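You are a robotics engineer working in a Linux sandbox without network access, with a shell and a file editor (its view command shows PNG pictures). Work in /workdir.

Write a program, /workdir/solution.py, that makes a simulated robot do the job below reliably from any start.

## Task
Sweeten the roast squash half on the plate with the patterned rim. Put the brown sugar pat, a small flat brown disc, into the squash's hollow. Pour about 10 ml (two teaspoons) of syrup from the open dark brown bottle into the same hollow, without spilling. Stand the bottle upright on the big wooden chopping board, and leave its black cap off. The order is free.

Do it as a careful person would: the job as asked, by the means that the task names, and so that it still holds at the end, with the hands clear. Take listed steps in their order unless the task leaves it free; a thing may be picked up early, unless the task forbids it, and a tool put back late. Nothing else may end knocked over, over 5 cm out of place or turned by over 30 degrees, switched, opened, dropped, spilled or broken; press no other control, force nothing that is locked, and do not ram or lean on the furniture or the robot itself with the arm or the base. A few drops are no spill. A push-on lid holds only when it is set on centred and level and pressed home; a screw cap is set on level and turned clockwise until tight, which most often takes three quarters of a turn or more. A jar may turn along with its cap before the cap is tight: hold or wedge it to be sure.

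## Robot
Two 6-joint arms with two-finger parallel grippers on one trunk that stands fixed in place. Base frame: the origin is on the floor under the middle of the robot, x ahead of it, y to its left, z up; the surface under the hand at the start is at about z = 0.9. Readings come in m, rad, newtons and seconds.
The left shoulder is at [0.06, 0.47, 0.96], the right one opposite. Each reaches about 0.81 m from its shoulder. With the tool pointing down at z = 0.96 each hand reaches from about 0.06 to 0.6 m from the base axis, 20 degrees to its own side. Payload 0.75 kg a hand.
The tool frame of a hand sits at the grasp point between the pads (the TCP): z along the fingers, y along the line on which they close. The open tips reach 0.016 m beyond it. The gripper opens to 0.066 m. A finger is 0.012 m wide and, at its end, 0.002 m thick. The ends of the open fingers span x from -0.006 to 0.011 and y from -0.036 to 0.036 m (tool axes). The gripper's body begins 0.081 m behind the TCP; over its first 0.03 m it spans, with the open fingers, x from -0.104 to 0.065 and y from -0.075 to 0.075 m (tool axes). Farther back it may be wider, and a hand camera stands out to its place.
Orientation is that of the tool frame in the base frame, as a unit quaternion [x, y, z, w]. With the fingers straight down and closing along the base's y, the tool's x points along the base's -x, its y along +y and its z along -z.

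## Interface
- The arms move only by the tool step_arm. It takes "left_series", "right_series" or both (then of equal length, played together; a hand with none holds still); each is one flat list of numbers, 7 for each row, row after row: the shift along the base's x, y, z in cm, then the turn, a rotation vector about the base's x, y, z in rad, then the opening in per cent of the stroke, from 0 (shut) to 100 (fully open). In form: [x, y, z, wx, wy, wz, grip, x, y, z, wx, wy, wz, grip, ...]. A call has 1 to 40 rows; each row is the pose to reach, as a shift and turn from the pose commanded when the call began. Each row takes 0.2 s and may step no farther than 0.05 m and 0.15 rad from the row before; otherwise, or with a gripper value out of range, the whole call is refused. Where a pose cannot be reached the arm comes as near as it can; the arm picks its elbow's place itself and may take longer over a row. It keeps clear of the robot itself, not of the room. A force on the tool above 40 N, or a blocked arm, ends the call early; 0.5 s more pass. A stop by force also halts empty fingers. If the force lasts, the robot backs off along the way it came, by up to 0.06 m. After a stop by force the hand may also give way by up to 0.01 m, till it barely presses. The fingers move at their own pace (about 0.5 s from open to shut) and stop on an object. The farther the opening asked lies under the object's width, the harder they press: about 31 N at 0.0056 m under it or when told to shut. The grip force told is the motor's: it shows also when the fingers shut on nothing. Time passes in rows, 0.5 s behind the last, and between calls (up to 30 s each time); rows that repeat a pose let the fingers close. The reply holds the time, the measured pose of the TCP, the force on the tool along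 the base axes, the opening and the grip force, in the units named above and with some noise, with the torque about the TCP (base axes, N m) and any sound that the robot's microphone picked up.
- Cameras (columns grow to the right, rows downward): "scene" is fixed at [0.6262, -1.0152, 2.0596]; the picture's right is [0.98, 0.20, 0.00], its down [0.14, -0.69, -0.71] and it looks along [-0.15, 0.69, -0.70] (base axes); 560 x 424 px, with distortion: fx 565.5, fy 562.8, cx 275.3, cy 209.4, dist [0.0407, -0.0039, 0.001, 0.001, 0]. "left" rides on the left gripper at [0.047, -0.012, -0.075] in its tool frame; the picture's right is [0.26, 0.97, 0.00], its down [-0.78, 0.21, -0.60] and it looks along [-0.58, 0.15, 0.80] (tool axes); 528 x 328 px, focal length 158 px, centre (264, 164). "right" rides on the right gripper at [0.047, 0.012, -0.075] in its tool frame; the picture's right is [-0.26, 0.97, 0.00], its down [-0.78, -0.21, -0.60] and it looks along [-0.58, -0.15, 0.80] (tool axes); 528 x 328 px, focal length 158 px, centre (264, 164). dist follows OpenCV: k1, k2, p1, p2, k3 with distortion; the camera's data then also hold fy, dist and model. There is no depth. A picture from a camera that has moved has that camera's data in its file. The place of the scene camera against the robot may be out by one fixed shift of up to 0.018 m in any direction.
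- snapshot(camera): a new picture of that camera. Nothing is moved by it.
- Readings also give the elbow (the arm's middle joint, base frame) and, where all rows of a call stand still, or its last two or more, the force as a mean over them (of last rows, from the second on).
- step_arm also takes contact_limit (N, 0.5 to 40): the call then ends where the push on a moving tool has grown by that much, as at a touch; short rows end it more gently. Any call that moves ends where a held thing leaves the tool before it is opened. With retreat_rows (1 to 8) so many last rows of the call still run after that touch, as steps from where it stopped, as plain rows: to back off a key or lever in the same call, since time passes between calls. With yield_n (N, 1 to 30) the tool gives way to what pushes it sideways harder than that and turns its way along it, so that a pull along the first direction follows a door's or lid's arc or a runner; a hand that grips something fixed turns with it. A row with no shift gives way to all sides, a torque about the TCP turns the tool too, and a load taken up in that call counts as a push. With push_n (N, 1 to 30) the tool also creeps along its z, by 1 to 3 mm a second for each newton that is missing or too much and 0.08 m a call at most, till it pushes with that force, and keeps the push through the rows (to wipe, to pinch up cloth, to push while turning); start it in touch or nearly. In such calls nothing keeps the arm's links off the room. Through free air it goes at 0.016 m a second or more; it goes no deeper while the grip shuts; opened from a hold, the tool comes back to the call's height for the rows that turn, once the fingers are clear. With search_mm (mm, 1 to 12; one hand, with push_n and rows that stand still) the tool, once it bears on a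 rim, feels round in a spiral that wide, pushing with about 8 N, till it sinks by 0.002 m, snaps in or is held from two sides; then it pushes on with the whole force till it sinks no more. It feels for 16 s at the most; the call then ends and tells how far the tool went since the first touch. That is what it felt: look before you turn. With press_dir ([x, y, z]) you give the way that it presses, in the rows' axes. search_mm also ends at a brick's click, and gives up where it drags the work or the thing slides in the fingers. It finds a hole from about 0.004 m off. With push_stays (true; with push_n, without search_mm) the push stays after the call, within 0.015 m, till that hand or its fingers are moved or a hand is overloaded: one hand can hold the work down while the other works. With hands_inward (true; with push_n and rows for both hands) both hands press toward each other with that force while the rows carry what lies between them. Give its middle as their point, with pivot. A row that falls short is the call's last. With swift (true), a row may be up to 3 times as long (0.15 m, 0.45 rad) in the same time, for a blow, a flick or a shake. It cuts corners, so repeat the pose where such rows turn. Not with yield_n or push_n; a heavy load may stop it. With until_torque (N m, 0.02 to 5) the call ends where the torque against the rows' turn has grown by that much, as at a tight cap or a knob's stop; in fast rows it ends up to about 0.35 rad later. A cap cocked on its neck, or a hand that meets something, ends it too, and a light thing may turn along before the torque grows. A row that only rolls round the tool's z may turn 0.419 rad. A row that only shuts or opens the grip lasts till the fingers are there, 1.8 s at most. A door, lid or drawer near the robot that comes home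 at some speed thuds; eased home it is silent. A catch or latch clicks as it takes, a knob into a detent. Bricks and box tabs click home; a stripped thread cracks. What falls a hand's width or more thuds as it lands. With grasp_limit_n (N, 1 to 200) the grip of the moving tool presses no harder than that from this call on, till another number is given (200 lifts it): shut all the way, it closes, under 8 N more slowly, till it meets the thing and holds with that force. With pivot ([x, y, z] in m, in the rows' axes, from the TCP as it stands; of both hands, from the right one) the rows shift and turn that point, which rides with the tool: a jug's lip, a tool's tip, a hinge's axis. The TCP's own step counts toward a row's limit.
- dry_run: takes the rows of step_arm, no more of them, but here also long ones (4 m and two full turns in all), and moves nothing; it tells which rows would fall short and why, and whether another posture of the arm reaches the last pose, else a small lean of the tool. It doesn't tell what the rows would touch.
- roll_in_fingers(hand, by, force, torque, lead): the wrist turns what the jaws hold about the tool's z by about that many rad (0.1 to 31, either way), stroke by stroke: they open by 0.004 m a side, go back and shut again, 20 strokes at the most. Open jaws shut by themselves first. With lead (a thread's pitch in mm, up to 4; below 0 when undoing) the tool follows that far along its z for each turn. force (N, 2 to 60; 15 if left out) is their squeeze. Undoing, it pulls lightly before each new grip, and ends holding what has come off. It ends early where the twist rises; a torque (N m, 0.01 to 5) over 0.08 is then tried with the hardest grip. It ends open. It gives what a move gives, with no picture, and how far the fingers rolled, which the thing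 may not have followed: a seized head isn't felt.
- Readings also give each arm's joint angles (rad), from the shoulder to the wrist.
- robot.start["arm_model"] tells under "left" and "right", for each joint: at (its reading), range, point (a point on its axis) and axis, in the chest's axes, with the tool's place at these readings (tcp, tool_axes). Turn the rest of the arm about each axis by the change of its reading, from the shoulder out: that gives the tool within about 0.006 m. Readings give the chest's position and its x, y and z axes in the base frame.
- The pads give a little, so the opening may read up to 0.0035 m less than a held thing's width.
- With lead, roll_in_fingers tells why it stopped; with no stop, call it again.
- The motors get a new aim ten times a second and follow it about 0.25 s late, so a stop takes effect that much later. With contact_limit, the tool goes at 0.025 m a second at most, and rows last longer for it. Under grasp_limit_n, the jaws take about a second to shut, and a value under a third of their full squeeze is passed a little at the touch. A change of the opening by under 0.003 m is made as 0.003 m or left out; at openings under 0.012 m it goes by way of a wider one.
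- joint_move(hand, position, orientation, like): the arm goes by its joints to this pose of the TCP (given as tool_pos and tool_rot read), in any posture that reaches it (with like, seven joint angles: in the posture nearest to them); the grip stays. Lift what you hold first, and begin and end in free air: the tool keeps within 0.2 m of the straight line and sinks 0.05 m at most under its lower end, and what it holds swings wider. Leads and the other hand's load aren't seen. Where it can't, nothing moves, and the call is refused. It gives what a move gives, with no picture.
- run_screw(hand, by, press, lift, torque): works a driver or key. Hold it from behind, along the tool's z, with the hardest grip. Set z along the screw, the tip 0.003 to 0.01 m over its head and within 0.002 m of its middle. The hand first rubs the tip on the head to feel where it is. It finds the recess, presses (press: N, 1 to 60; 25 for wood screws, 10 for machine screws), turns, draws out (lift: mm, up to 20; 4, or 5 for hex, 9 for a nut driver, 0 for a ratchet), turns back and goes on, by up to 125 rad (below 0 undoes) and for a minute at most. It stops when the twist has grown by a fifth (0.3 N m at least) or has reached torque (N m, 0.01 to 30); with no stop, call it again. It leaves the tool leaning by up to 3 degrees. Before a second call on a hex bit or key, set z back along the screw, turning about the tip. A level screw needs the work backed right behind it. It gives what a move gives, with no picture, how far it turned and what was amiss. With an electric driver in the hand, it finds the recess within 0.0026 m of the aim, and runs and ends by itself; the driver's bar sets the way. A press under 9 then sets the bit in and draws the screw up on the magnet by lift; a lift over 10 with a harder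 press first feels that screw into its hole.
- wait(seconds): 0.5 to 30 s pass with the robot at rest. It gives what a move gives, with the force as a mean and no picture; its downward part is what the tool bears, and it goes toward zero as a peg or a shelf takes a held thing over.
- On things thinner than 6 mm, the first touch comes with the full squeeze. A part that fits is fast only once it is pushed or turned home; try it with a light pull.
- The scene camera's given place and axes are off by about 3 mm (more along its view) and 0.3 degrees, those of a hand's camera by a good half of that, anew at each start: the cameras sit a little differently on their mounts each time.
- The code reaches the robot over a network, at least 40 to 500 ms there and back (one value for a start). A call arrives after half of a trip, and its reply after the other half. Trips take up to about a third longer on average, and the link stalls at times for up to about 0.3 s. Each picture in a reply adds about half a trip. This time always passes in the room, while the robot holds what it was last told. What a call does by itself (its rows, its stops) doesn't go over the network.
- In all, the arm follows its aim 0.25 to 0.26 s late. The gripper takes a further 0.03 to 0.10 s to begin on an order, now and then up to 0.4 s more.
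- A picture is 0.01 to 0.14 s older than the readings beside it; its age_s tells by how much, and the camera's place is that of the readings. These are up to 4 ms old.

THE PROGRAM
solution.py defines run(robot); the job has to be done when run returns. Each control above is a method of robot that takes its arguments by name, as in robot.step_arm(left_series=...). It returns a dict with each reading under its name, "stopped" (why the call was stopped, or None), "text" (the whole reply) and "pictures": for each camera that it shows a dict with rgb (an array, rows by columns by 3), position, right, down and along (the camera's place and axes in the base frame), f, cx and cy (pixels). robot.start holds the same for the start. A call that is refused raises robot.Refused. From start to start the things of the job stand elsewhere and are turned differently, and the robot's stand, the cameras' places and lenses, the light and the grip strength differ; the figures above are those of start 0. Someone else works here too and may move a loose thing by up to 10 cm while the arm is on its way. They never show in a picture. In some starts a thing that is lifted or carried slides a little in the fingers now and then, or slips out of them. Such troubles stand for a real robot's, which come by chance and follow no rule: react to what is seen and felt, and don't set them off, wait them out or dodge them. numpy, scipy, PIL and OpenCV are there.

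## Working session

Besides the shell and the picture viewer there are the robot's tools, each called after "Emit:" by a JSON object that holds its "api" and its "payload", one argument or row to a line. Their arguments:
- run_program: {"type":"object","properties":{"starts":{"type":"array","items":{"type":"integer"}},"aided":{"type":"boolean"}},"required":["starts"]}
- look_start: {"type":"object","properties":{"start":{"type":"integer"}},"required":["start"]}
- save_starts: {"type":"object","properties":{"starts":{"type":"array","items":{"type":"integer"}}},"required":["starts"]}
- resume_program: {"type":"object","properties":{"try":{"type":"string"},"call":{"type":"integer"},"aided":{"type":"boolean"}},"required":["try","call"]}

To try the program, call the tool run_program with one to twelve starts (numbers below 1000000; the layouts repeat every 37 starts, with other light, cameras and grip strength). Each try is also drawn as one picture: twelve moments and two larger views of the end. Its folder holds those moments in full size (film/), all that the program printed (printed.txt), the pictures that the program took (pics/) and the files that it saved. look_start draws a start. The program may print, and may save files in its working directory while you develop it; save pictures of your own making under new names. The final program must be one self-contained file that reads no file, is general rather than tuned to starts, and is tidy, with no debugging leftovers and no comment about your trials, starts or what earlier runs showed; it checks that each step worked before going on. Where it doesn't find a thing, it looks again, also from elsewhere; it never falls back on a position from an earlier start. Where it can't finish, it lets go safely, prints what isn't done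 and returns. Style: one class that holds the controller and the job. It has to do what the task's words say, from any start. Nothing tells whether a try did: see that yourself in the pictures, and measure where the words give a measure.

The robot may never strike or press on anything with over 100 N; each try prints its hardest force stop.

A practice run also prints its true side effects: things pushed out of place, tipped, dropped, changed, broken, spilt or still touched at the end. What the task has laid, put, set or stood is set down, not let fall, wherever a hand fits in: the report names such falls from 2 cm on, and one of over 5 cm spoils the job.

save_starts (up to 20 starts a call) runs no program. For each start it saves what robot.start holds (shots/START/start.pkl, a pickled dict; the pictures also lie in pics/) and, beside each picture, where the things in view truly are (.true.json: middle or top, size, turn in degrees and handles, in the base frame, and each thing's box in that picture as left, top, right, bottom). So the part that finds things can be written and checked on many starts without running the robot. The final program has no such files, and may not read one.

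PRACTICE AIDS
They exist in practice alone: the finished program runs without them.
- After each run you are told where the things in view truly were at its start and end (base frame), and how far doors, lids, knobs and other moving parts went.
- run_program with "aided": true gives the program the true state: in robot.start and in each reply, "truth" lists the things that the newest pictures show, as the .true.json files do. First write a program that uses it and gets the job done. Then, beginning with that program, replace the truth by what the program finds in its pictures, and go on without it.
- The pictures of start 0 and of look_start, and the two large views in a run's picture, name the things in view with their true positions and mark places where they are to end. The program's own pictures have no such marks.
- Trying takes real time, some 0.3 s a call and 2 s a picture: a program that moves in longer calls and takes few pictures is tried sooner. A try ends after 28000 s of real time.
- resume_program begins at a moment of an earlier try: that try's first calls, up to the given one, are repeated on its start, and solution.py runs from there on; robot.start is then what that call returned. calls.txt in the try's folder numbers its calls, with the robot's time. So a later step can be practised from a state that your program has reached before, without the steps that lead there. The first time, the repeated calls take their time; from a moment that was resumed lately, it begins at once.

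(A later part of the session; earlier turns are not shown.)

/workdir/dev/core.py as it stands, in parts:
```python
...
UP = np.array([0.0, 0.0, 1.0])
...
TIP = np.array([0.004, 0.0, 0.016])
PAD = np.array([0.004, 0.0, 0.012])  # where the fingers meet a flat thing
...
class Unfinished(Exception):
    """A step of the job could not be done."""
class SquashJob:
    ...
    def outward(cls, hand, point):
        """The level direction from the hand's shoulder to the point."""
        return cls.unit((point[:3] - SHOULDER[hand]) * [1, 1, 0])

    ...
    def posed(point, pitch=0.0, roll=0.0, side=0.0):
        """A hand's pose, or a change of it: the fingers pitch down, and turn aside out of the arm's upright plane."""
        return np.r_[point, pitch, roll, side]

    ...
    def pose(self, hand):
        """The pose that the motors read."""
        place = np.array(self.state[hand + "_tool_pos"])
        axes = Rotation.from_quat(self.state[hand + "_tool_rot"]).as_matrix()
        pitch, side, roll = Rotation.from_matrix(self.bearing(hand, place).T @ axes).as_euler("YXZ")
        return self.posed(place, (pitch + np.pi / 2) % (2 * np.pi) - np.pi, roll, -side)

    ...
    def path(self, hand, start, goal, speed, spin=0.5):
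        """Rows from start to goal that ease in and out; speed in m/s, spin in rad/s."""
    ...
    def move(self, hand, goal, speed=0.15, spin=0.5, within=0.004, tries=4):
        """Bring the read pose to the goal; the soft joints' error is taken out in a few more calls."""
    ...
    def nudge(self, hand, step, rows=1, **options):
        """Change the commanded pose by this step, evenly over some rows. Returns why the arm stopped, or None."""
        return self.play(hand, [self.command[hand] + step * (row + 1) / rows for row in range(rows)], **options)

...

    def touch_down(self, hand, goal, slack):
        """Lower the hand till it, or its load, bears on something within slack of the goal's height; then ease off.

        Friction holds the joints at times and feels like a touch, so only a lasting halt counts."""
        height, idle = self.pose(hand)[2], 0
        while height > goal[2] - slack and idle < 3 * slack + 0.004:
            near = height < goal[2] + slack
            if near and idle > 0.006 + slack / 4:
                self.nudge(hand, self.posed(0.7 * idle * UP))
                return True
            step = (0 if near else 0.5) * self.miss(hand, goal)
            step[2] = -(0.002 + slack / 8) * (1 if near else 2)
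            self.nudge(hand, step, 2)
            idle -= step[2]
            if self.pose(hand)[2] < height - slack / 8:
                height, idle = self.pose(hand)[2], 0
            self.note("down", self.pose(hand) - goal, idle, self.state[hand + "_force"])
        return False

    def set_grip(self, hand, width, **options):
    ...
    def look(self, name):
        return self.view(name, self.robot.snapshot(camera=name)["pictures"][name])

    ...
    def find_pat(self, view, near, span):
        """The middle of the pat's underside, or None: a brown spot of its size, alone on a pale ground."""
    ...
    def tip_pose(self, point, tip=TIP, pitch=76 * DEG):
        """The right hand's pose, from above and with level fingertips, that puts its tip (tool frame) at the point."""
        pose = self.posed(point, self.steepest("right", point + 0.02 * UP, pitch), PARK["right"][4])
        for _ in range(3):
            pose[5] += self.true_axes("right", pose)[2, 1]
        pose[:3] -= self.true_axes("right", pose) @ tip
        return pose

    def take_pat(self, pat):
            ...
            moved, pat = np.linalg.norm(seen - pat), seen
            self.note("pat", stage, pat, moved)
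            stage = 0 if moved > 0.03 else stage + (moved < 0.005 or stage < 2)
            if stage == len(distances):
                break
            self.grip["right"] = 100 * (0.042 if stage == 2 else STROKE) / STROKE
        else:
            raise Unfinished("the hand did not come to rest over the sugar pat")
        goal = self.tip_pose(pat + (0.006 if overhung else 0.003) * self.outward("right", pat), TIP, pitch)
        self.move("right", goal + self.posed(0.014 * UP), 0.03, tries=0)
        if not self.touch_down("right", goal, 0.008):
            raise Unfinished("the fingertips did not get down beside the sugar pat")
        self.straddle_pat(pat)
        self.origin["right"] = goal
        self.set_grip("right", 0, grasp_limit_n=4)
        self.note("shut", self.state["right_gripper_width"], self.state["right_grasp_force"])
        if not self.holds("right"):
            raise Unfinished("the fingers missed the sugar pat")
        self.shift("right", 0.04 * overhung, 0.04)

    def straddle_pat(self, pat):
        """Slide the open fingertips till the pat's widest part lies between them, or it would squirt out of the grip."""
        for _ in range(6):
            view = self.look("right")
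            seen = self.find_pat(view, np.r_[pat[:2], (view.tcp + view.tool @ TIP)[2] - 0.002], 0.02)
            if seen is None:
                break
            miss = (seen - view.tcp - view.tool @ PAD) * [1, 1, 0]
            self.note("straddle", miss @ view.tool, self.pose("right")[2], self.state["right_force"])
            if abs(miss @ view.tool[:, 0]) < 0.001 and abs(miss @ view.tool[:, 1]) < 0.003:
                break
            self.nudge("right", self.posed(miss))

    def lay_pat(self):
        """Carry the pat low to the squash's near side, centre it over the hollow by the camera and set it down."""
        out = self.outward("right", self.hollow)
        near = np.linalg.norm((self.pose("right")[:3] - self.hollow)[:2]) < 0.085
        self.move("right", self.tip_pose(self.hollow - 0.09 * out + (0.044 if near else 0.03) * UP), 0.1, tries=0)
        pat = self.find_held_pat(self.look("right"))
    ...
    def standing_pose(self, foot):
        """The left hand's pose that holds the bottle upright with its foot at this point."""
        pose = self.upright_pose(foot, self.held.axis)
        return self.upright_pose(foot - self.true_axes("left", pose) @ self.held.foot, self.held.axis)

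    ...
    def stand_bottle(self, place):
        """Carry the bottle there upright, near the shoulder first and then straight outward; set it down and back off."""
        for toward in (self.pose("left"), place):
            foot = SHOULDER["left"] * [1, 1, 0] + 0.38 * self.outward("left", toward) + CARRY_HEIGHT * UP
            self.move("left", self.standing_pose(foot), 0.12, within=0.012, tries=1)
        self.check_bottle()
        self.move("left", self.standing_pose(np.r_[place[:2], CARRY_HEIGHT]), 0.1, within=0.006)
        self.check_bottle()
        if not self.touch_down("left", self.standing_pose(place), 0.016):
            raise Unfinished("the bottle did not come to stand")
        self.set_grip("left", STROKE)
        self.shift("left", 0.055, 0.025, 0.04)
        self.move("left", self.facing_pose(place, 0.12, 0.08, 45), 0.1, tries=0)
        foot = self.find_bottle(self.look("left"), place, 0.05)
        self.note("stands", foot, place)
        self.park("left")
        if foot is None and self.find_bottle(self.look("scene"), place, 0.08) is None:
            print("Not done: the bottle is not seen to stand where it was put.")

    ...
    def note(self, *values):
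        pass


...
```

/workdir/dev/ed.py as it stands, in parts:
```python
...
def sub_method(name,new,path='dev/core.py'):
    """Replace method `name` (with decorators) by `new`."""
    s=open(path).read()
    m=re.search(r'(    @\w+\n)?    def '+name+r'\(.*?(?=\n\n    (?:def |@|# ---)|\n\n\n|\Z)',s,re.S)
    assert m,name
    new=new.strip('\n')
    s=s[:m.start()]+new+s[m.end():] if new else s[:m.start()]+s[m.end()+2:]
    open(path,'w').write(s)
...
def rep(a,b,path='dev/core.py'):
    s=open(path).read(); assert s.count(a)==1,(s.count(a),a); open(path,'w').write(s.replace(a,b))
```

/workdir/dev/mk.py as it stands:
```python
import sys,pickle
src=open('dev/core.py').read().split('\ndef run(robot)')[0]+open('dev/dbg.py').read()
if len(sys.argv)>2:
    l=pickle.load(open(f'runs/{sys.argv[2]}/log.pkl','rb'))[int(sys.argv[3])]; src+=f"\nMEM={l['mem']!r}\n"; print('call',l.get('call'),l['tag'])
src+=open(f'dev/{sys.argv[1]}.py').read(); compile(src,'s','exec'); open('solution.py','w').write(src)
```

```bash
cd /workdir && for s in 6 7 8; do tail -32 runs/033_start$s/moves.txt | grep " l " | head -22 | cut -c1-130; echo; done
```

```text
124 123.4 step_arm l nudge 1 [ 0.495 -0.066  1.022] [-1.3, 2.4, -2.8] [ 1.    0.65  1.35 -2.3   0.52  0.82] 0.0516 
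126 124.5 step_arm l nudge 1 [ 0.495 -0.066  1.022] [-4.7, 7.0, -1.7] [ 1.    0.65  1.35 -2.29  0.52  0.81] 0.0516 
128 125.6 step_arm l nudge 1 [ 0.494 -0.067  1.021] [-2.7, 3.2, -2.1] [ 1.    0.65  1.35 -2.3   0.51  0.8 ] 0.0516 
130 126.7 step_arm l nudge 1 [ 0.494 -0.068  1.022] [4.5, -5.9, -0.3] [ 1.    0.65  1.35 -2.31  0.51  0.8 ] 0.0516 
132 127.7 step_arm l nudge 1 [ 0.494 -0.068  1.022] [-1.3, 4.9, -2.0] [ 1.    0.65  1.35 -2.31  0.51  0.8 ] 0.0516 
134 128.9 step_arm l nudge 1 [ 0.494 -0.068  1.022] [-1.9, 1.7, -1.8] [ 1.    0.65  1.35 -2.31  0.51  0.79] 0.0516 
136 130.4 step_arm l nudge 3 [ 0.495 -0.067  1.022] [0.2, -3.4, -1.3] [ 1.    0.65  1.35 -2.3   0.51  1.01] 0.0516 
142 143.5 step_arm l move 17 [ 0.477 -0.072  1.038] [1.2, 0.9, -11.8] [ 1.02  0.58  1.2  -1.1   0.4   0.4 ] 0.0516 
143 147.3 step_arm l move 16 [0.338 0.104 1.144] [10.6, -14.2, 1.9] [ 0.92 -0.25  1.91  0.02  0.4   0.02] 0.0516 
145 149.8 step_arm l move 7 [0.291 0.168 1.045] [9.7, -14.0, -0.8] [ 0.91 -0.43  2.38  0.15  0.16 -0.11] 0.0516 
146 155.0 step_arm l move 23 [0.431 0.553 1.044] [-13.3, -3.7, -6.1] [-0.22 -0.43  2.39  0.05  0.13 -0.01] 0.0516 
148 158.9 step_arm l move 10 [0.57  0.585 1.038] [-15.7, -2.7, -6.1] [-0.22  0.05  1.91 -0.01  0.16  0.05] 0.0516 
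150 161.7 step_arm l nudge 2 [0.575 0.585 1.037] [2.1, 0.3, 5.8] [-0.22  0.07  1.91 -0.    0.13  0.04] 0.0516 
151 162.7 step_arm l nudge 2 [0.573 0.584 1.03 ] [3.0, 0.3, 5.2] [-0.22  0.07  1.93  0.01  0.1   0.02] 0.0516 
152 163.7 step_arm l nudge 2 [0.572 0.584 1.022] [2.8, 0.9, 5.7] [-0.22  0.08  1.95 -0.06  0.08  0.08] 0.0516 
153 164.8 step_arm l nudge 2 [0.571 0.584 1.014] [2.7, -0.3, 6.4] [-0.22  0.09  1.96 -0.08  0.05  0.1 ] 0.0516 
154 165.9 step_arm l nudge 2 [0.57  0.583 1.006] [2.7, -0.2, 6.0] [-0.22  0.09  1.98 -0.1   0.04  0.12] 0.0516 
155 166.9 step_arm l nudge 2 [0.57  0.584 1.   ] [2.3, -1.2, 6.5] [-0.22  0.11  1.99 -0.12  0.01  0.14] 0.0516 
156 167.9 step_arm l nudge 2 [0.571 0.584 0.999] [1.3, -0.9, 9.6] [-0.22  0.11  1.99 -0.11 -0.01  0.12] 0.0516 
157 168.9 step_arm l nudge 2 [0.571 0.585 0.999] [1.5, -1.4, 10.8] [-0.22  0.11  2.   -0.12 -0.02  0.13] 0.0516 
158 170.0 step_arm l nudge 2 [0.572 0.585 0.999] [0.5, -0.4, 12.7] [-0.22  0.12  2.   -0.12 -0.04  0.14] 0.0516 
159 170.8 step_arm l nudge 1 [0.572 0.584 0.998] [-6.2, -1.8, 2.0] [-0.22  0.12  2.   -0.12 -0.02  0.13] 0.0513 

277 374.0 step_arm l nudge 1 [ 0.499 -0.005  1.042] [1.6, -1.5, -3.0] [ 0.97  0.52  1.55 -2.28  0.68  0.81] 0.0521 
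279 375.7 step_arm l nudge 3 [ 0.499 -0.004  1.038] [-1.3, 0.4, -7.2] [ 0.97  0.52  1.55 -2.25  0.66  1.01] 0.0521 
285 389.7 step_arm l move 16 [ 0.483 -0.016  1.049] [1.7, 1.3, -10.5] [ 0.99  0.46  1.37 -1.21  0.48  0.49] 0.0521 
286 393.3 step_arm l move 14 [0.357 0.121 1.136] [9.3, -12.0, 0.3] [ 0.87 -0.24  1.93 -0.01  0.38 -0.01] 0.0521 
288 396.1 step_arm l move 7 [0.308 0.179 1.045] [9.1, -11.6, -0.2] [ 0.87 -0.43  2.4  -0.09  0.11  0.09] 0.0521 
289 400.7 step_arm l move 19 [0.44  0.483 1.043] [-12.0, -2.0, -5.0] [-0.07 -0.43  2.42  0.66  0.09 -0.69] 0.0521 
291 406.6 step_arm l move 18 [0.705 0.5   1.032] [-21.5, -1.4, -6.6] [-0.06  0.46  1.32  0.08  0.38 -0.07] 0.0521 
292 407.5 step_arm l nudge 1 [0.706 0.501 1.033] [-12.9, 0.3, -3.7] [-0.06  0.46  1.31  0.06  0.39 -0.06] 0.0521 
293 408.4 step_arm l nudge 1 [0.706 0.499 1.034] [-15.9, -0.2, -8.5] [-0.05  0.46  1.31  0.06  0.39 -0.06] 0.0521 
295 411.1 step_arm l nudge 2 [0.708 0.498 1.029] [11.3, 1.3, 2.3] [-0.05  0.46  1.34  0.06  0.32 -0.06] 0.0521 
296 412.2 step_arm l nudge 2 [0.707 0.497 1.022] [12.0, -0.2, 1.7] [-0.05  0.46  1.37  0.06  0.29 -0.06] 0.0521 
297 413.4 step_arm l nudge 2 [0.706 0.497 1.018] [8.5, 1.4, 2.1] [-0.05  0.46  1.4   0.08  0.24 -0.08] 0.0521 
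298 414.5 step_arm l nudge 2 [0.705 0.497 1.013] [6.8, 1.3, 3.3] [-0.05  0.46  1.42  0.09  0.22 -0.09] 0.0521 
299 415.6 step_arm l nudge 2 [0.705 0.496 1.009] [3.9, -0.6, 4.2] [-0.05  0.46  1.43  0.12  0.19 -0.11] 0.0521 
300 416.8 step_arm l nudge 2 [0.705 0.496 1.001] [2.7, 0.2, 4.3] [-0.05  0.47  1.44  0.14  0.17 -0.13] 0.0521 
301 417.9 step_arm l nudge 2 [0.705 0.496 0.997] [3.6, 0.1, 3.0] [-0.05  0.48  1.45  0.15  0.16 -0.14] 0.0521 
302 419.0 step_arm l nudge 2 [0.705 0.496 0.993] [4.0, 0.9, 4.9] [-0.05  0.48  1.46  0.16  0.15 -0.16] 0.0521 
303 420.1 step_arm l nudge 2 [0.705 0.496 0.992] [-1.8, 0.1, 4.0] [-0.05  0.48  1.46  0.18  0.14 -0.17] 0.0521 
304 421.3 step_arm l nudge 2 [0.706 0.496 0.992] [3.0, -0.3, 7.1] [-0.05  0.48  1.46  0.19  0.13 -0.18] 0.0521 
305 422.4 step_arm l nudge 2 [0.706 0.496 0.992] [2.7, 0.8, 8.8] [-0.05  0.48  1.47  0.21  0.11 -0.2 ] 0.0521 
306 423.3 step_arm l nudge 1 [0.706 0.496 0.992] [-5.6, -1.0, 1.4] [-0.05  0.48  1.47  0.2   0.12 -0.2 ] 0.0521 
307 425.2 step_arm l set_grip 3 [0.706 0.496 0.992] [-3.4, 0.0, -1.6] [-0.05  0.48  1.46  0.19  0.12 -0.2 ] 0.066 

127 116.8 step_arm l nudge 1 [0.521 0.01  1.044] [-6.4, 5.1, -2.7] [ 0.9   0.5   1.55 -2.37  0.56  0.96] 0.0522 
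129 118.2 step_arm l nudge 3 [0.521 0.01  1.043] [3.0, -5.0, -0.6] [ 0.9   0.5   1.55 -2.37  0.56  1.19] 0.0522 
135 131.3 step_arm l move 16 [0.5   0.006 1.044] [1.7, 0.3, -11.5] [ 0.92  0.43  1.45 -1.33  0.38  0.72] 0.0522 
136 134.7 step_arm l move 14 [0.372 0.135 1.136] [8.7, -12.4, -0.2] [ 0.82 -0.26  2.    0.    0.26  0.11] 0.0522 
138 136.9 step_arm l move 7 [0.319 0.19  1.047] [9.4, -10.9, -0.6] [ 0.82 -0.43  2.42  0.12  0.04 -0.01] 0.0522 
139 141.1 step_arm l move 18 [0.44  0.491 1.043] [-12.4, -0.2, -4.4] [-0.05 -0.43  2.45  0.03 -0.02  0.08] 0.0522 
141 146.3 step_arm l move 17 [0.698 0.507 1.034] [-20.3, -2.0, -6.6] [-0.06  0.41  1.46  0.06  0.17  0.07] 0.0522 
142 147.1 step_arm l nudge 1 [0.699 0.508 1.038] [-20.2, 0.6, -7.0] [-0.06  0.41  1.44  0.04  0.19  0.09] 0.0522 
144 149.2 step_arm l nudge 2 [0.7   0.507 1.037] [-3.4, 1.6, 1.2] [-0.06  0.41  1.44  0.03  0.19  0.11] 0.0522 
145 150.2 step_arm l nudge 2 [0.7   0.505 1.031] [3.2, 0.6, 5.1] [-0.06  0.42  1.46  0.02  0.17  0.12] 0.0522 
146 151.3 step_arm l nudge 2 [0.698 0.505 1.022] [3.8, -0.8, 4.5] [-0.06  0.42  1.48  0.03  0.14  0.11] 0.0522 
147 152.3 step_arm l nudge 2 [0.697 0.506 1.015] [3.0, 1.8, 4.5] [-0.06  0.43  1.49  0.01  0.12  0.13] 0.0522 
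148 153.2 step_arm l nudge 2 [0.698 0.504 1.006] [2.6, -0.3, 3.8] [-0.06  0.44  1.5   0.06  0.1   0.07] 0.0522 
149 154.2 step_arm l nudge 2 [0.698 0.504 0.999] [3.6, -0.1, 3.6] [-0.06  0.45  1.52  0.1   0.08  0.03] 0.0522 
150 155.2 step_arm l nudge 2 [0.698 0.504 0.994] [2.2, 0.5, 4.0] [-0.06  0.46  1.52  0.11  0.07  0.02] 0.0522 
151 156.2 step_arm l nudge 2 [0.698 0.504 0.99 ] [3.0, 0.3, 4.6] [-0.06  0.46  1.53  0.13  0.06  0.  ] 0.0522 
152 157.1 step_arm l nudge 2 [0.698 0.504 0.986] [3.4, 1.1, 4.2] [-0.06  0.47  1.53  0.14  0.04 -0.02] 0.0522 
153 158.1 step_arm l nudge 2 [0.698 0.504 0.985] [0.9, 0.8, 4.7] [-0.06  0.47  1.53  0.16  0.04 -0.03] 0.0522 
154 159.1 step_arm l nudge 2 [0.699 0.504 0.984] [3.6, 0.5, 5.8] [-0.05  0.47  1.54  0.19  0.02 -0.06] 0.0522 
155 160.1 step_arm l nudge 2 [0.7   0.504 0.984] [3.8, 2.0, 8.0] [-0.05  0.47  1.54  0.19  0.01 -0.06] 0.0522 
156 160.8 step_arm l nudge 1 [0.699 0.504 0.984] [1.5, -0.1, 1.6] [-0.05  0.47  1.54  0.19  0.02 -0.07] 0.0522 
157 162.2 step_arm l set_grip 3 [0.698 0.504 0.982] [-2.3, 0.0, 0.1] [-0.05  0.47  1.54  0.2   0.03 -0.07] 0.066 
```

```bash
cd /workdir && grep -E "^(6[0-9]|7[0-9]) " runs/034_start1/moves.txt | cut -c1-170; echo; grep -E "^(2[0-9]) " runs/034_start2/moves.txt | cut -c1-170; echo; grep -B4 -A1 "held thing" runs/033_start7/moves.txt runs/029_start19/moves.txt | cut -c1-190; ls runs/034_start1; cat runs/034_start1/printed.txt | tail -20
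```

```text
60 79.9 step_arm r nudge 1 [ 0.289 -0.336  0.916] [-4.8, -2.5, -7.5] [ 0.52 -0.33  2.44  0.01  0.78  2.96] 0.0422 
62 81.0 step_arm r nudge 1 [ 0.287 -0.335  0.917] [12.1, 5.6, -2.3] [ 0.53 -0.34  2.44  0.01  0.79  2.96] 0.0422 
64 82.0 step_arm r nudge 1 [ 0.282 -0.337  0.915] [10.0, 8.2, -1.8] [ 0.53 -0.36  2.46  0.02  0.79  2.94] 0.0422 
66 83.1 step_arm r nudge 1 [ 0.282 -0.337  0.915] [5.1, 4.4, -4.5] [ 0.53 -0.36  2.46  0.02  0.79  2.94] 0.0422 
68 84.2 step_arm r nudge 1 [ 0.282 -0.337  0.916] [-1.5, -0.8, -4.5] [ 0.53 -0.36  2.46  0.02  0.79  2.94] 0.0422 
70 85.2 step_arm r nudge 1 [ 0.282 -0.337  0.916] [-5.0, -3.7, -5.9] [ 0.53 -0.36  2.46  0.02  0.79  2.95] 0.0422 
72 86.3 step_arm r nudge 1 [ 0.282 -0.337  0.917] [-6.9, -4.6, -2.9] [ 0.53 -0.36  2.46  0.02  0.79  2.96] 0.0422 
73 89.1 step_arm r set_grip 3 [ 0.283 -0.336  0.917] [-2.8, -3.6, 0.8] [ 0.53 -0.36  2.46  0.01  0.79  2.96] 0.0186 
74 90.8 step_arm r move 5 [ 0.284 -0.336  0.95 ] [2.2, -0.2, -10.4] [ 0.54 -0.4   2.37  0.01  0.94  2.96] 0.0186 
75 92.4 step_arm r move 12 [ 0.286 -0.329  0.957] [2.8, 2.5, 4.2] [ 0.55 -0.41  2.35  0.01  0.94  2.96] 0.0 stopped in row 1 (right hand): the held thing left the tool; t
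76 93.8 step_arm r set_grip 3 [ 0.286 -0.329  0.957] [-2.1, -1.7, -0.3] [ 0.55 -0.41  2.35  0.01  0.94  2.96] 0.0301 
77 95.3 step_arm r move 4 [ 0.252 -0.351  0.991] [0.0, 3.1, -8.9] [ 0.55 -0.59  2.35  0.01  1.14  2.95] 0.0301 
78 97.3 step_arm r move 7 [ 0.253 -0.351  1.135] [-5.6, -4.5, -10.8] [ 0.55 -0.57  1.86  0.01  1.59  2.95] 0.0301 
79 99.2 step_arm r move 6 [ 0.302 -0.399  1.131] [6.9, 3.3, 8.5] [ 0.28 -0.61  1.93  0.    1.39  2.96] 0.0301 

20 32.6 step_arm r nudge 1 [ 0.279 -0.341  0.916] [-1.4, 0.4, -9.2] [ 0.47 -0.37  2.47  0.11  0.8   2.84] 0.0421 
22 34.3 step_arm r nudge 1 [ 0.28  -0.341  0.918] [12.1, 6.9, -2.8] [ 0.47 -0.38  2.47  0.11  0.8   2.84] 0.0421 
24 35.9 step_arm r nudge 1 [ 0.277 -0.343  0.919] [11.5, 6.4, -2.5] [ 0.47 -0.39  2.48  0.11  0.8   2.83] 0.0421 
26 39.9 step_arm r set_grip 3 [ 0.276 -0.343  0.919] [7.8, 6.5, -0.2] [ 0.46 -0.4   2.48  0.12  0.81  2.82] 0.0158 
27 41.9 step_arm r move 5 [ 0.273 -0.345  0.943] [-0.2, 1.0, 0.4] [ 0.46 -0.45  2.43  0.1   0.92  2.84] 0.0 stopped in row 4 (right hand): the held thing left the tool; t
28 43.6 step_arm r set_grip 3 [ 0.273 -0.346  0.943] [-0.6, -0.1, -0.7] [ 0.46 -0.45  2.43  0.1   0.92  2.84] 0.0299 
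29 45.2 step_arm r move 4 [ 0.239 -0.365  0.976] [1.0, 3.4, -9.2] [ 0.45 -0.63  2.43  0.09  1.13  2.84] 0.0299 

runs/033_start7/moves.txt-57 90.4 step_arm r nudge 23 [ 0.401 -0.372  0.922] [-2.3, -0.4, -1.4] [ 0.28 -0.05  2.13 -0.    0.81  2.97] 0.042 
runs/033_start7/moves.txt-58 91.3 step_arm r nudge 1 [ 0.399 -0.372  0.922] [-2.5, 0.0, -4.3] [ 0.28 -0.05  2.13 -0.    0.82  2.97] 0.042 
runs/033_start7/moves.txt-60 92.6 step_arm r nudge 1 [ 0.398 -0.373  0.921] [-0.2, 0.5, -4.2] [ 0.28 -0.05  2.13 -0.    0.83  2.97] 0.042 
runs/033_start7/moves.txt-62 96.1 step_arm r set_grip 3 [ 0.398 -0.373  0.922] [0.4, 0.3, 0.1] [ 0.28 -0.05  2.13  0.    0.83  2.97] 0.0165 
runs/033_start7/moves.txt:63 98.1 step_arm r move 5 [ 0.398 -0.373  0.942] [1.5, 1.3, 2.2] [ 0.28 -0.08  2.08 -0.    0.92  2.97] 0.0 stopped in row 4 (right hand): the held thing left the to
runs/033_start7/moves.txt-64 99.7 step_arm r set_grip 3 [ 0.398 -0.373  0.942] [1.2, 2.1, 1.4] [ 0.28 -0.08  2.08 -0.    0.92  2.97] 0.0299 
calls.txt
film
film.png
log.pkl
moves.txt
notes.txt
pics
printed.txt
solution.py
Not done: pat (stopped in row 1 (right hand): the held thing left the tool; the commanded pose is now the measured one).grep: runs/029_start19/moves.txt: No such file or directory
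```

```bash
cd /workdir && cp dev/core.py dev/core_v4.py && cat dev/ed.py && cat > /tmp/e1.py <<'EOF'
import sys; sys.path.insert(0,'dev')
from ed import *
sub_method('touch_down','''    def touch_down(self, hand, goal, slack):
        """Lower the hand till it, or its load, bears on something. Returns whether that is within slack of the goal.

        The joints' friction also halts the hand at times, so a touch is a halt that lasts or that takes more force."""
        height, idle, friction = self.pose(hand)[2], 0, 8
        while height > goal[2] - slack and idle < 0.045:
            near = height < goal[2] + slack
            step = self.miss(hand, goal) * (0 if near and idle else 0.5)
            step[2] = -(0.002 + slack / 8) * (1 if near else 2)
            if self.nudge(hand, step, 2):
                break
            force, idle = self.state[hand + "_force"][2], idle - step[2]
            self.note("down", self.pose(hand) - goal, idle, self.state[hand + "_force"], friction)
            if self.pose(hand)[2] < height - 0.002:
                height, idle, friction = self.pose(hand)[2], 0, friction if near else max(friction, force)
            elif force > friction + 6 or (near and idle > 0.01):
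                return near
        return False
''')
sub_method('straddle_pat','''    def straddle_pat(self, pat):
        """Lift the fingertips just clear of the ground that they touch, and bring the pat's widest part between them.

        Pinched higher up or off its middle, it would squirt out of the grip."""
        height = self.pose("right")[2] + 0.0008
        self.nudge("right", self.posed(0.0003 * (self.state["right_force"][2] + 7) * UP))
        for _ in range(14):
            view = self.look("right")
            seen = self.find_pat(view, np.r_[pat[:2], (view.tcp + view.tool @ TIP)[2] - 0.002], 0.02)
            miss = np.zeros(3) if seen is None else (seen - view.tcp - view.tool @ PAD) * [1, 1, 0]
            along, across, _ = miss @ view.tool
            rise = height - self.pose("right")[2]
            self.note("straddle", along, across, rise, self.state["right_force"])
            aside, uneven = abs(along) > 0.0013 or abs(across) > 0.003, abs(rise) > 0.0007
            if not aside and not uneven:
                break
            self.nudge("right", self.posed(0.8 * miss * aside + (rise + 0.0005 * np.sign(rise)) * uneven * UP))
''')
rep('''        goal = self.tip_pose(pat + (0.006 if overhung else 0.003) * self.outward("right", pat), TIP, pitch)
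        self.move("right", goal + self.posed(0.014 * UP), 0.03, tries=0)
''','''        goal = self.tip_pose(pat + (0.005 if overhung else 0.0015) * self.outward("right", pat), TIP, pitch)
''')
rep('''            raise Unfinished("the bottle did not come to stand")
''','''            raise Unfinished("the bottle did not come to stand")
        self.nudge("left", self.posed(0.008 * UP))
''')
EOF
python3 /tmp/e1.py && python3 dev/mk.py x6
```

```text
import re
def sub_method(name,new,path='dev/core.py'):
    """Replace method `name` (with decorators) by `new`."""
    s=open(path).read()
    m=re.search(r'(    @\w+\n)?    def '+name+r'\(.*?(?=\n\n    (?:def |@|# ---)|\n\n\n|\Z)',s,re.S)
    assert m,name
    new=new.strip('\n')
    s=s[:m.start()]+new+s[m.end():] if new else s[:m.start()]+s[m.end()+2:]
    open(path,'w').write(s)
def add_after(name,new,path='dev/core.py'):
    s=open(path).read()
    m=re.search(r'(    @\w+\n)?    def '+name+r'\(.*?(?=\n\n    (?:def |@|# ---)|\n\n\n|\Z)',s,re.S)
    assert m,name
    open(path,'w').write(s[:m.end()]+'\n\n'+new.strip('\n')+s[m.end():])
def rep(a,b,path='dev/core.py'):
    s=open(path).read(); assert s.count(a)==1,(s.count(a),a); open(path,'w').write(s.replace(a,b))
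```

Emit:
{"api": "run_program", "payload": {
  "starts": [1,2,4,7,9,10],
  "aided": true
}}

```text
start 1: the program ran to its end; ended at 57 s after 46 calls; force stops 0; side effects: none; picture: runs/035_start1/film.png
truly, at the start (base frame, m): brown sugar pat middle [0.285, -0.331, 0.905], turned -13.0 degrees; squash top [0.41, -0.1, 0.919], turned -90.0 degrees; maple syrup bottle middle [0.35, 0.217, 0.975], turned 178.0 degrees; roast squash half middle [0.406, -0.107, 0.927], turned -90.0 degrees; butcher block board middle [0.774, 0.433, 0.919], turned -90.0 degrees; patterned plate middle [0.41, -0.1, 0.913], turned -90.0 degrees; syrup bottle cap middle [0.45, 0.25, 0.909], turned -90.0 degrees; steel vanilla cup middle [0.615, 0.182, 0.953], turned -90.0 degrees; cinnamon stick middle [0.603, 0.337, 0.942], turned -148.0 degrees
truly, at the end (base frame, m): brown sugar pat middle [0.408, -0.102, 0.923], turned 3.0 degrees; squash top [0.41, -0.1, 0.919], turned -90.0 degrees; maple syrup bottle middle [0.35, 0.217, 0.975], turned 178.0 degrees; roast squash half middle [0.406, -0.107, 0.927], turned -90.0 degrees; butcher block board middle [0.774, 0.433, 0.919], turned -90.0 degrees; patterned plate middle [0.41, -0.1, 0.913], turned -90.0 degrees; mug middle [0.66, -0.16, 0.947], turned 110.0 degrees; spice grater middle [0.577, 0.525, 0.947], turned -93.0 degrees; tongs middle [0.686, -0.271, 0.915], turned 0.0 degrees; syrup bottle cap middle [0.45, 0.25, 0.909], turned -90.0 degrees; cinnamon stick middle [0.603, 0.337, 0.942], turned -148.0 degrees; steel vanilla cup middle [0.615, 0.182, 0.953], turned -90.0 degrees
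truly, parts that move: top baking cabinet drawer slides from 0 (shut) to 475 (open) mm: 0 at the start, 0 to 0 on the way, 0 at the end; dial turns from 0 (shut) to 355 (open) degrees: 0 at the start, 0 to 0 on the way, 0 at the end

start 2: the program ran to its end; ended at 61 s after 38 calls; force stops 0; side effects: none; picture: runs/035_start2/film.png
truly, at the start (base frame, m): brown sugar pat middle [0.28, -0.336, 0.905], turned 69.0 degrees; squash top [0.41, -0.05, 0.919], turned -90.0 degrees; maple syrup bottle middle [0.484, 0.22, 0.975], turned -1.0 degrees; roast squash half middle [0.406, -0.057, 0.927], turned -90.0 degrees; butcher block board middle [0.774, 0.483, 0.919], turned -90.0 degrees; patterned plate middle [0.41, -0.05, 0.913], turned -90.0 degrees; syrup bottle cap middle [0.45, 0.3, 0.909], turned -90.0 degrees; top baking cabinet drawer middle [0.477, -0.42, 0.779], slid to 0.0 (shut 0.0, open 0.475); steel vanilla cup middle [0.615, 0.232, 0.953], turned -90.0 degrees
truly, at the end (base frame, m): brown sugar pat middle [0.409, -0.051, 0.923], turned 83.0 degrees; squash top [0.41, -0.05, 0.919], turned -90.0 degrees; maple syrup bottle middle [0.484, 0.22, 0.975], turned -1.0 degrees; roast squash half middle [0.406, -0.057, 0.927], turned -90.0 degrees; butcher block board middle [0.774, 0.483, 0.919], turned -90.0 degrees; patterned plate middle [0.41, -0.05, 0.913], turned -90.0 degrees; mug middle [0.66, -0.11, 0.947], turned 110.0 degrees; tongs middle [0.686, -0.22, 0.915], turned 0.0 degrees; syrup bottle cap middle [0.45, 0.3, 0.909], turned -90.0 degrees; spice grater middle [0.576, 0.575, 0.947], turned -93.0 degrees; cinnamon stick middle [0.603, 0.387, 0.942], turned -148.0 degrees; top baking cabinet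 drawer middle [0.477, -0.42, 0.779], slid to 0.0 (shut 0.0, open 0.475); steel vanilla cup middle [0.615, 0.232, 0.953], turned -90.0 degrees
truly, parts that move: top baking cabinet drawer slides from 0 (shut) to 475 (open) mm: 0 at the start, 0 to 0 on the way, 0 at the end; second baking cabinet drawer slides from 0 (shut) to 475 (open) mm: 0 at the start, 0 to 0 on the way, 0 at the end; dial turns from 0 (shut) to 355 (open) degrees: 0 at the start, 0 to 0 on the way, 0 at the end

start 4: the program ran to its end; ended at 65 s after 56 calls; force stops 0; side effects: none; picture: runs/035_start4/film.png
truly, at the start (base frame, m): brown sugar pat middle [0.359, -0.332, 0.905], turned 38.0 degrees; squash top [0.41, -0.15, 0.919], turned -90.0 degrees; maple syrup bottle middle [0.44, 0.113, 0.975], turned -136.0 degrees; roast squash half middle [0.406, -0.157, 0.927], turned -90.0 degrees; butcher block board middle [0.774, 0.383, 0.919], turned -90.0 degrees; patterned plate middle [0.41, -0.15, 0.913], turned -90.0 degrees; syrup bottle cap middle [0.45, 0.2, 0.909], turned -90.0 degrees; steel vanilla cup middle [0.615, 0.132, 0.953], turned -90.0 degrees; cinnamon stick middle [0.603, 0.287, 0.942], turned -148.0 degrees
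truly, at the end (base frame, m): brown sugar pat middle [0.41, -0.152, 0.923], turned 64.0 degrees; squash top [0.41, -0.15, 0.919], turned -90.0 degrees; maple syrup bottle middle [0.44, 0.113, 0.975], turned -136.0 degrees; roast squash half middle [0.406, -0.157, 0.927], turned -90.0 degrees; butcher block board middle [0.774, 0.383, 0.919], turned -90.0 degrees; patterned plate middle [0.41, -0.15, 0.913], turned -90.0 degrees; mug middle [0.66, -0.21, 0.947], turned 110.0 degrees; spice grater middle [0.576, 0.475, 0.947], turned -93.0 degrees; tongs middle [0.686, -0.32, 0.915], turned 0.0 degrees; cinnamon stick middle [0.603, 0.287, 0.942], turned -148.0 degrees; syrup bottle cap middle [0.45, 0.2, 0.909], turned -90.0 degrees; steel vanilla cup middle [0.615, 0.132, 0.953], turned -90.0 degrees
truly, parts that move: top baking cabinet drawer slides from 0 (shut) to 475 (open) mm: 0 at the start, 0 to 0 on the way, 0 at the end; second baking cabinet drawer slides from 0 (shut) to 475 (open) mm: 0 at the start, 0 to 0 on the way, 0 at the end; dial turns from 0 (shut) to 355 (open) degrees: 0 at the start, 0 to 0 on the way, 0 at the end

start 7: the program ran to its end; ended at 55 s after 37 calls; force stops 0; side effects: none; picture: runs/035_start7/film.png
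truly, at the start (base frame, m): brown sugar pat middle [0.402, -0.37, 0.905], turned 97.0 degrees; squash top [0.41, -0.05, 0.919], turned -90.0 degrees; maple syrup bottle middle [0.444, 0.171, 0.975], turned -58.0 degrees; roast squash half middle [0.406, -0.057, 0.927], turned -90.0 degrees; butcher block board middle [0.774, 0.483, 0.919], turned -90.0 degrees; patterned plate middle [0.41, -0.05, 0.913], turned -90.0 degrees; syrup bottle cap middle [0.45, 0.3, 0.909], turned -90.0 degrees; steel vanilla cup middle [0.615, 0.232, 0.953], turned -90.0 degrees; mug middle [0.66, -0.11, 0.947], turned 110.0 degrees
truly, at the end (base frame, m): brown sugar pat middle [0.409, -0.05, 0.923], turned 129.0 degrees; squash top [0.41, -0.05, 0.919], turned -90.0 degrees; maple syrup bottle middle [0.444, 0.171, 0.975], turned -58.0 degrees; roast squash half middle [0.406, -0.057, 0.927], turned -90.0 degrees; butcher block board middle [0.774, 0.483, 0.919], turned -90.0 degrees; patterned plate middle [0.41, -0.05, 0.913], turned -90.0 degrees; mug middle [0.66, -0.11, 0.947], turned 110.0 degrees; syrup bottle cap middle [0.45, 0.3, 0.909], turned -90.0 degrees; tongs middle [0.686, -0.22, 0.915], turned 0.0 degrees; spice grater middle [0.576, 0.575, 0.947], turned -93.0 degrees; cinnamon stick middle [0.603, 0.387, 0.942], turned -148.0 degrees; steel vanilla cup middle [0.615, 0.232, 0.953], turned -90.0 degrees
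truly, parts that move: top baking cabinet drawer slides from 0 (shut) to 475 (open) mm: 0 at the start, 0 to 0 on the way, 0 at the end; toaster oven door turns from 0 (shut) to 88 (open) degrees: -0 at the start, -0 to -0 on the way, -0 at the end; third baking cabinet drawer slides from 0 (shut) to 475 (open) mm: 0 at the start, 0 to 0 on the way, 0 at the end; dial turns from 0 (shut) to 355 (open) degrees: 0 at the start, 0 to 0 on the way, 0 at the end

start 9: the program ran to its end; ended at 64 s after 43 calls; force stops 0; side effects: none; picture: runs/035_start9/film.png
truly, at the start (base frame, m): brown sugar pat middle [0.366, -0.347, 0.905], turned -93.0 degrees; squash top [0.41, -0.1, 0.919], turned -90.0 degrees; maple syrup bottle middle [0.367, 0.224, 0.975], turned 52.0 degrees; roast squash half middle [0.406, -0.107, 0.927], turned -90.0 degrees; butcher block board middle [0.774, 0.433, 0.919], turned -90.0 degrees; patterned plate middle [0.41, -0.1, 0.913], turned -90.0 degrees; syrup bottle cap middle [0.45, 0.25, 0.909], turned -90.0 degrees; steel vanilla cup middle [0.615, 0.182, 0.953], turned -90.0 degrees; cinnamon stick middle [0.603, 0.337, 0.942], turned -148.0 degrees; mug middle [0.66, -0.16, 0.947], turned 110.0 degrees
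truly, at the end (base frame, m): brown sugar pat middle [0.407, -0.105, 0.923], turned -68.0 degrees; squash top [0.407, -0.103, 0.919], turned -89.0 degrees; maple syrup bottle middle [0.367, 0.224, 0.975], turned 52.0 degrees; roast squash half middle [0.403, -0.11, 0.927], turned -89.0 degrees; butcher block board middle [0.774, 0.433, 0.919], turned -90.0 degrees; patterned plate middle [0.41, -0.1, 0.913], turned -90.0 degrees; mug middle [0.66, -0.16, 0.947], turned 110.0 degrees; spice grater middle [0.576, 0.525, 0.947], turned -93.0 degrees; tongs middle [0.686, -0.27, 0.915], turned 0.0 degrees; syrup bottle cap middle [0.45, 0.25, 0.909], turned -90.0 degrees; cinnamon stick middle [0.603, 0.337, 0.942], turned -148.0 degrees; steel vanilla cup middle [0.615, 0.182, 0.953], turned -90.0 degrees
truly, parts that move: top baking cabinet drawer slides from 0 (shut) to 475 (open) mm: 0 at the start, 0 to 0 on the way, 0 at the end; dial turns from 0 (shut) to 355 (open) degrees: 0 at the start, 0 to 0 on the way, 0 at the end

start 10: the program ran to its end; ended at 81 s after 51 calls; force stops 0; side effects: none; picture: runs/035_start10/film.png
truly, at the start (base frame, m): brown sugar pat middle [0.497, -0.253, 0.905], turned -150.0 degrees; squash top [0.41, -0.05, 0.919], turned -90.0 degrees; maple syrup bottle middle [0.434, 0.199, 0.975], turned 38.0 degrees; roast squash half middle [0.406, -0.057, 0.927], turned -90.0 degrees; butcher block board middle [0.774, 0.483, 0.919], turned -90.0 degrees; patterned plate middle [0.41, -0.05, 0.913], turned -90.0 degrees; syrup bottle cap middle [0.45, 0.3, 0.909], turned -90.0 degrees; steel vanilla cup middle [0.615, 0.232, 0.953], turned -90.0 degrees; cinnamon stick middle [0.603, 0.387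, 0.942], turned -148.0 degrees; mug middle [0.66, -0.11, 0.947], turned 110.0 degrees
truly, at the end (base frame, m): brown sugar pat middle [0.405, -0.051, 0.923], turned -127.0 degrees; squash top [0.406, -0.051, 0.919], turned -89.0 degrees; maple syrup bottle middle [0.434, 0.199, 0.975], turned 38.0 degrees; roast squash half middle [0.403, -0.058, 0.927], turned -89.0 degrees; butcher block board middle [0.774, 0.483, 0.919], turned -90.0 degrees; patterned plate middle [0.41, -0.05, 0.913], turned -90.0 degrees; mug middle [0.66, -0.11, 0.947], turned 110.0 degrees; tongs middle [0.686, -0.22, 0.915], turned 0.0 degrees; syrup bottle cap middle [0.45, 0.3, 0.909], turned -90.0 degrees; spice grater middle [0.576, 0.575, 0.947], turned -93.0 degrees; cinnamon stick middle [0.603, 0.387, 0.942], turned -148.0 degrees; steel vanilla cup middle [0.615, 0.232, 0.953], turned -90.0 degrees
truly, parts that move: top baking cabinet drawer slides from 0 (shut) to 475 (open) mm: 0 at the start, 0 to 0 on the way, 0 at the end; toaster oven door turns from 0 (shut) to 88 (open) degrees: -0 at the start, -0 to -0 on the way, -0 at the end; dial turns from 0 (shut) to 355 (open) degrees: 0 at the start, 0 to 0 on the way, 0 at the end
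```

```bash
cd /workdir && for s in 1 2 4 7 9 10; do echo == $s; cat runs/035_start$s/notes.txt | grep -E "down|straddle|shut|TROUBLE|heldpat" | sed 's/\[[0-9.]* c[0-9]* p[0-9]*\] //' | awk '/down/{d=$0;next}{if(d)print d; d=""; print}' | cut -c1-120; done; grep -E "^(2[6-9]|3[0-9]) " runs/035_start9/moves.txt | cut -c1-130
```

```text
== 1
down [ 0.0011  0.0002  0.0011 -0.0098  0.0076 -0.0038] 0.003 [-7.2, -2.2, 31.3] 8
straddle 0.0004 -0.0011 0.0005 [-4.3, -3.9, -2.5]
shut 0.0186 4.1
heldpat 0.0017 -0.0003 0.9333 14
== 2
down [-0.     -0.0003  0.0006  0.0001  0.0013  0.0012] 0.003 [0.5, -3.0, 16.7] 8
straddle 0.0009 0.0001 0.0007 [0.2, -1.0, -6.0]
straddle 0.0019 0.0008 0.0005 [1.7, -0.8, -8.5]
straddle 0.001 0.0009 -0.0006 [-5.3, -3.4, -5.8]
shut 0.0162 6.3
heldpat 0.0026 -0.0004 0.9231 12
== 4
down [ 0.0011  0.0002  0.0001 -0.0078 -0.0005 -0.002 ] 0.006 [0.4, -2.5, 23.5] 8.2
straddle -0.0022 -0.0022 0.0006 [1.4, -1.0, -3.7]
straddle -0.0016 -0.0022 0.0007 [8.6, -0.3, 1.8]
straddle -0.0002 -0.0002 0.0005 [9.2, -0.7, -2.5]
shut 0.017 2.7
heldpat 0.0009 0.0002 1.0 12
== 7
down [-0.0003 -0.0003  0.0023 -0.0029 -0.0018  0.0012] 0.006 [-2.2, -1.2, 21.4] 8
straddle -0.0003 0.0003 0.0004 [-3.0, -0.3, -0.2]
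shut 0.0191 3.3
heldpat 0.0011 -0.001 1.0 17
== 9
down [ 0.0008  0.0003  0.0022 -0.0061 -0.007  -0.0025] 0.006 [-1.8, -2.5, 25.3] 8
straddle -0.0007 -0.0008 0.0003 [-3.8, 0.2, -0.9]
shut 0.0188 2.4
heldpat 0.0012 -0.0009 1.0 16
== 10
down [ 0.0008 -0.0008  0.0059 -0.0093 -0.0032  0.    ] 0.006 [-4.6, -3.2, 16.5] 8
straddle 0.0002 -0.0005 0.0007 [-8.2, -3.9, 6.6]
straddle 0.0001 -0.0005 0.0005 [-14.2, -5.7, 0.8]
shut 0.0165 4.1
heldpat 0.0001 0.0003 0.9091 10
26 37.5 step_arm r nudge 1 [ 0.361 -0.352  0.955] [-0.8, -0.1, -10.2] [ 0.32 -0.19  2.16  0.1   0.95  2.86] 0.0188 
27 40.8 step_arm r move 12 [ 0.349 -0.178  0.975] [-10.4, -10.2, -4.3] [0.75 0.04 1.84 0.1  0.99 2.87] 0.0188 
29 42.5 step_arm r move 2 [ 0.357 -0.164  0.98 ] [-11.3, -12.2, -5.9] [0.76 0.1  1.74 0.09 1.07 2.89] 0.0188 
30 45.1 step_arm r move 9 [ 0.409 -0.109  0.98 ] [-13.7, -12.9, -6.4] [0.77 0.35 1.38 0.08 1.18 2.9 ] 0.0188 
32 48.1 step_arm r move 8 [ 0.408 -0.106  0.949] [3.6, 2.1, 6.5] [0.78 0.37 1.46 0.08 1.06 2.9 ] 0.0188 
33 49.1 step_arm r nudge 1 [ 0.405 -0.108  0.939] [9.4, 9.1, 8.1] [0.78 0.37 1.49 0.08 1.04 2.9 ] 0.0188 
34 50.1 step_arm r nudge 1 [ 0.405 -0.108  0.939] [0.3, -0.4, -1.9] [0.78 0.37 1.49 0.08 1.04 2.9 ] 0.0188 
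35 51.1 step_arm r nudge 1 [ 0.404 -0.109  0.939] [7.8, 7.1, 2.1] [0.78 0.37 1.49 0.08 1.04 2.9 ] 0.0188 
37 53.6 step_arm r set_grip 3 [ 0.404 -0.109  0.94 ] [-4.9, -4.3, -2.5] [0.78 0.37 1.49 0.08 1.05 2.9 ] 0.0264 
38 56.4 step_arm r move 10 [ 0.403 -0.11   0.987] [-0.5, -1.0, -9.9] [0.78 0.35 1.36 0.07 1.23 2.91] 0.0267 
39 57.4 step_arm r nudge 1 [ 0.404 -0.109  0.998] [-0.1, -1.2, -9.3] [0.78 0.34 1.34 0.07 1.25 2.91] 0.0267 
```

```bash
cd /workdir && cat > /tmp/e2.py <<'EOF'
import sys; sys.path.insert(0,'dev')
from ed import *
sub_method('touch_down','''    def touch_down(self, hand, goal):
        """Lower the hand till it, or its load, bears on something. Returns whether that is at about the goal's height.

        The joints' friction also halts the hand at times, so a touch is a halt that lasts or that takes more force."""
        height, idle, friction = self.pose(hand)[2], 0, max(self.state[hand + "_force"][2], 8)
        while height > goal[2] - 0.016 and idle < 0.045:
            near = height < goal[2] + 0.016
            step = self.miss(hand, goal) * (0 if near and idle else 0.5)
            step[2] = -0.003 if near else -0.007
            if self.nudge(hand, step, 2):
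                break
            force, idle = self.state[hand + "_force"][2], idle - step[2]
            self.note("down", self.pose(hand) - goal, idle, self.state[hand + "_force"], friction)
            if self.pose(hand)[2] < height - 0.002:
                height, idle, friction = self.pose(hand)[2], 0, friction if near else max(friction, force)
            elif force > friction + 6 or (near and idle > 0.01):
                return near
        return False
''')
rep('self.touch_down("right", goal, 0.008)','self.touch_down("right", goal)')
rep('self.touch_down("left", self.standing_pose(place), 0.016)','self.touch_down("left", self.standing_pose(place))')
EOF
python3 /tmp/e2.py && python3 dev/mk.py full && cat dev/full.py dev/rp.py
```

```text
def run(robot):
    e=Debug(robot)
    try: e.do()
    finally: e.save()
"""Short report of debug runs: rp.py RUN [v]"""
from off import *
import glob,re
def lipof(t):
    h=np.radians(t['yaw']); return h
for d in sorted(glob.glob(f'runs/{sys.argv[1]}_start*'),key=lambda d:int(d.split('start')[1])):
    N=open(d+'/notes.txt').read().splitlines(); print('==',d,open(d+'/printed.txt').read().strip()[:600])
    g=lambda k:[l.split('] ',1)[1][len(k)+1:] for l in N if l.split('] ',1)[1].startswith(k+' ')]
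    P=[tuple(map(float,x.split())) for x in g('pour')]
    print('  pour',' '.join(f'{a:.1f}:{b:.1f}' for a,b in P if b>0.45),'| noise',np.round([min([b for a,b in P] or [0])],2),'=>',g('poured'))
    print('  shut',g('shut'),'patspot',g('patspot'),'spot',g('boardspot')[-1:],'stands',g('stands'))
    for l in N:
        if 'TROUBLE' in l: print('  ',l)
    L=pickle.load(open(d+'/log.pkl','rb')); J=SquashJob.__new__(SquashJob)
    ps=[l for l in L if l['tag'].endswith('pour') and tr(l,'maple syrup bottle')]
    if ps:
        l=ps[-1]; t=tr(l,'maple syrup bottle'); restore(J,l); p=J.pose('left'); a=J.true_axes('left',p)@J.held.axis
        lip=np.array(t['centre'])+0.075*a; h=[x for x in l['truth'] if x['name'].startswith('squash')][0]; h=h.get('top') or h.get('centre') or h
        print('  lip-hollow',np.round((lip-np.array(h))*1000),'tilt',t['tilt'],round(np.degrees(np.arccos(a[2])),1),'lean',np.round(J.lean['left']/DEG,1),'aim',[re.sub(r'\s+',' ',x.split(']')[0]) for x in g('aim')])
    D=g('down'); print('  down',len(D),re.sub(r'\s+',' ',D[-1]) if D else '')
    P=[(l['tag'],np.round((np.array(t['centre'])-h[0]['top'])*1000).astype(int).tolist(),t.get('tilt')) for l in L for t,h in [(tr(l,'brown sugar pat'),[x for x in l['truth'] or [] if x['name']=='squash'])] if t and h and ('lay_pat' in l['tag'] or 'watch_h' in l['tag'])]
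    print('  pat',[p[1:] for p in P[1:6]],'held',g('heldpat'),'straddle',len(g('straddle')))
    M=open(d+'/moves.txt').read().splitlines(); F=[(np.linalg.norm(eval(re.search(r'\[[-\d., ]+,[-\d., ]+\]',m).group(0))),m.split()[0]+m.split()[3]) for m in M]
    print('  maxforce',[(int(f),c) for f,c in sorted(F)[-2:]],'stops',[m.split()[0]+' '+m.split('stopped')[1][:70] for m in M if 'stopped' in m and 'touch' not in m and 'contact' not in m and not m.rstrip().endswith('hand):')][:4])
```

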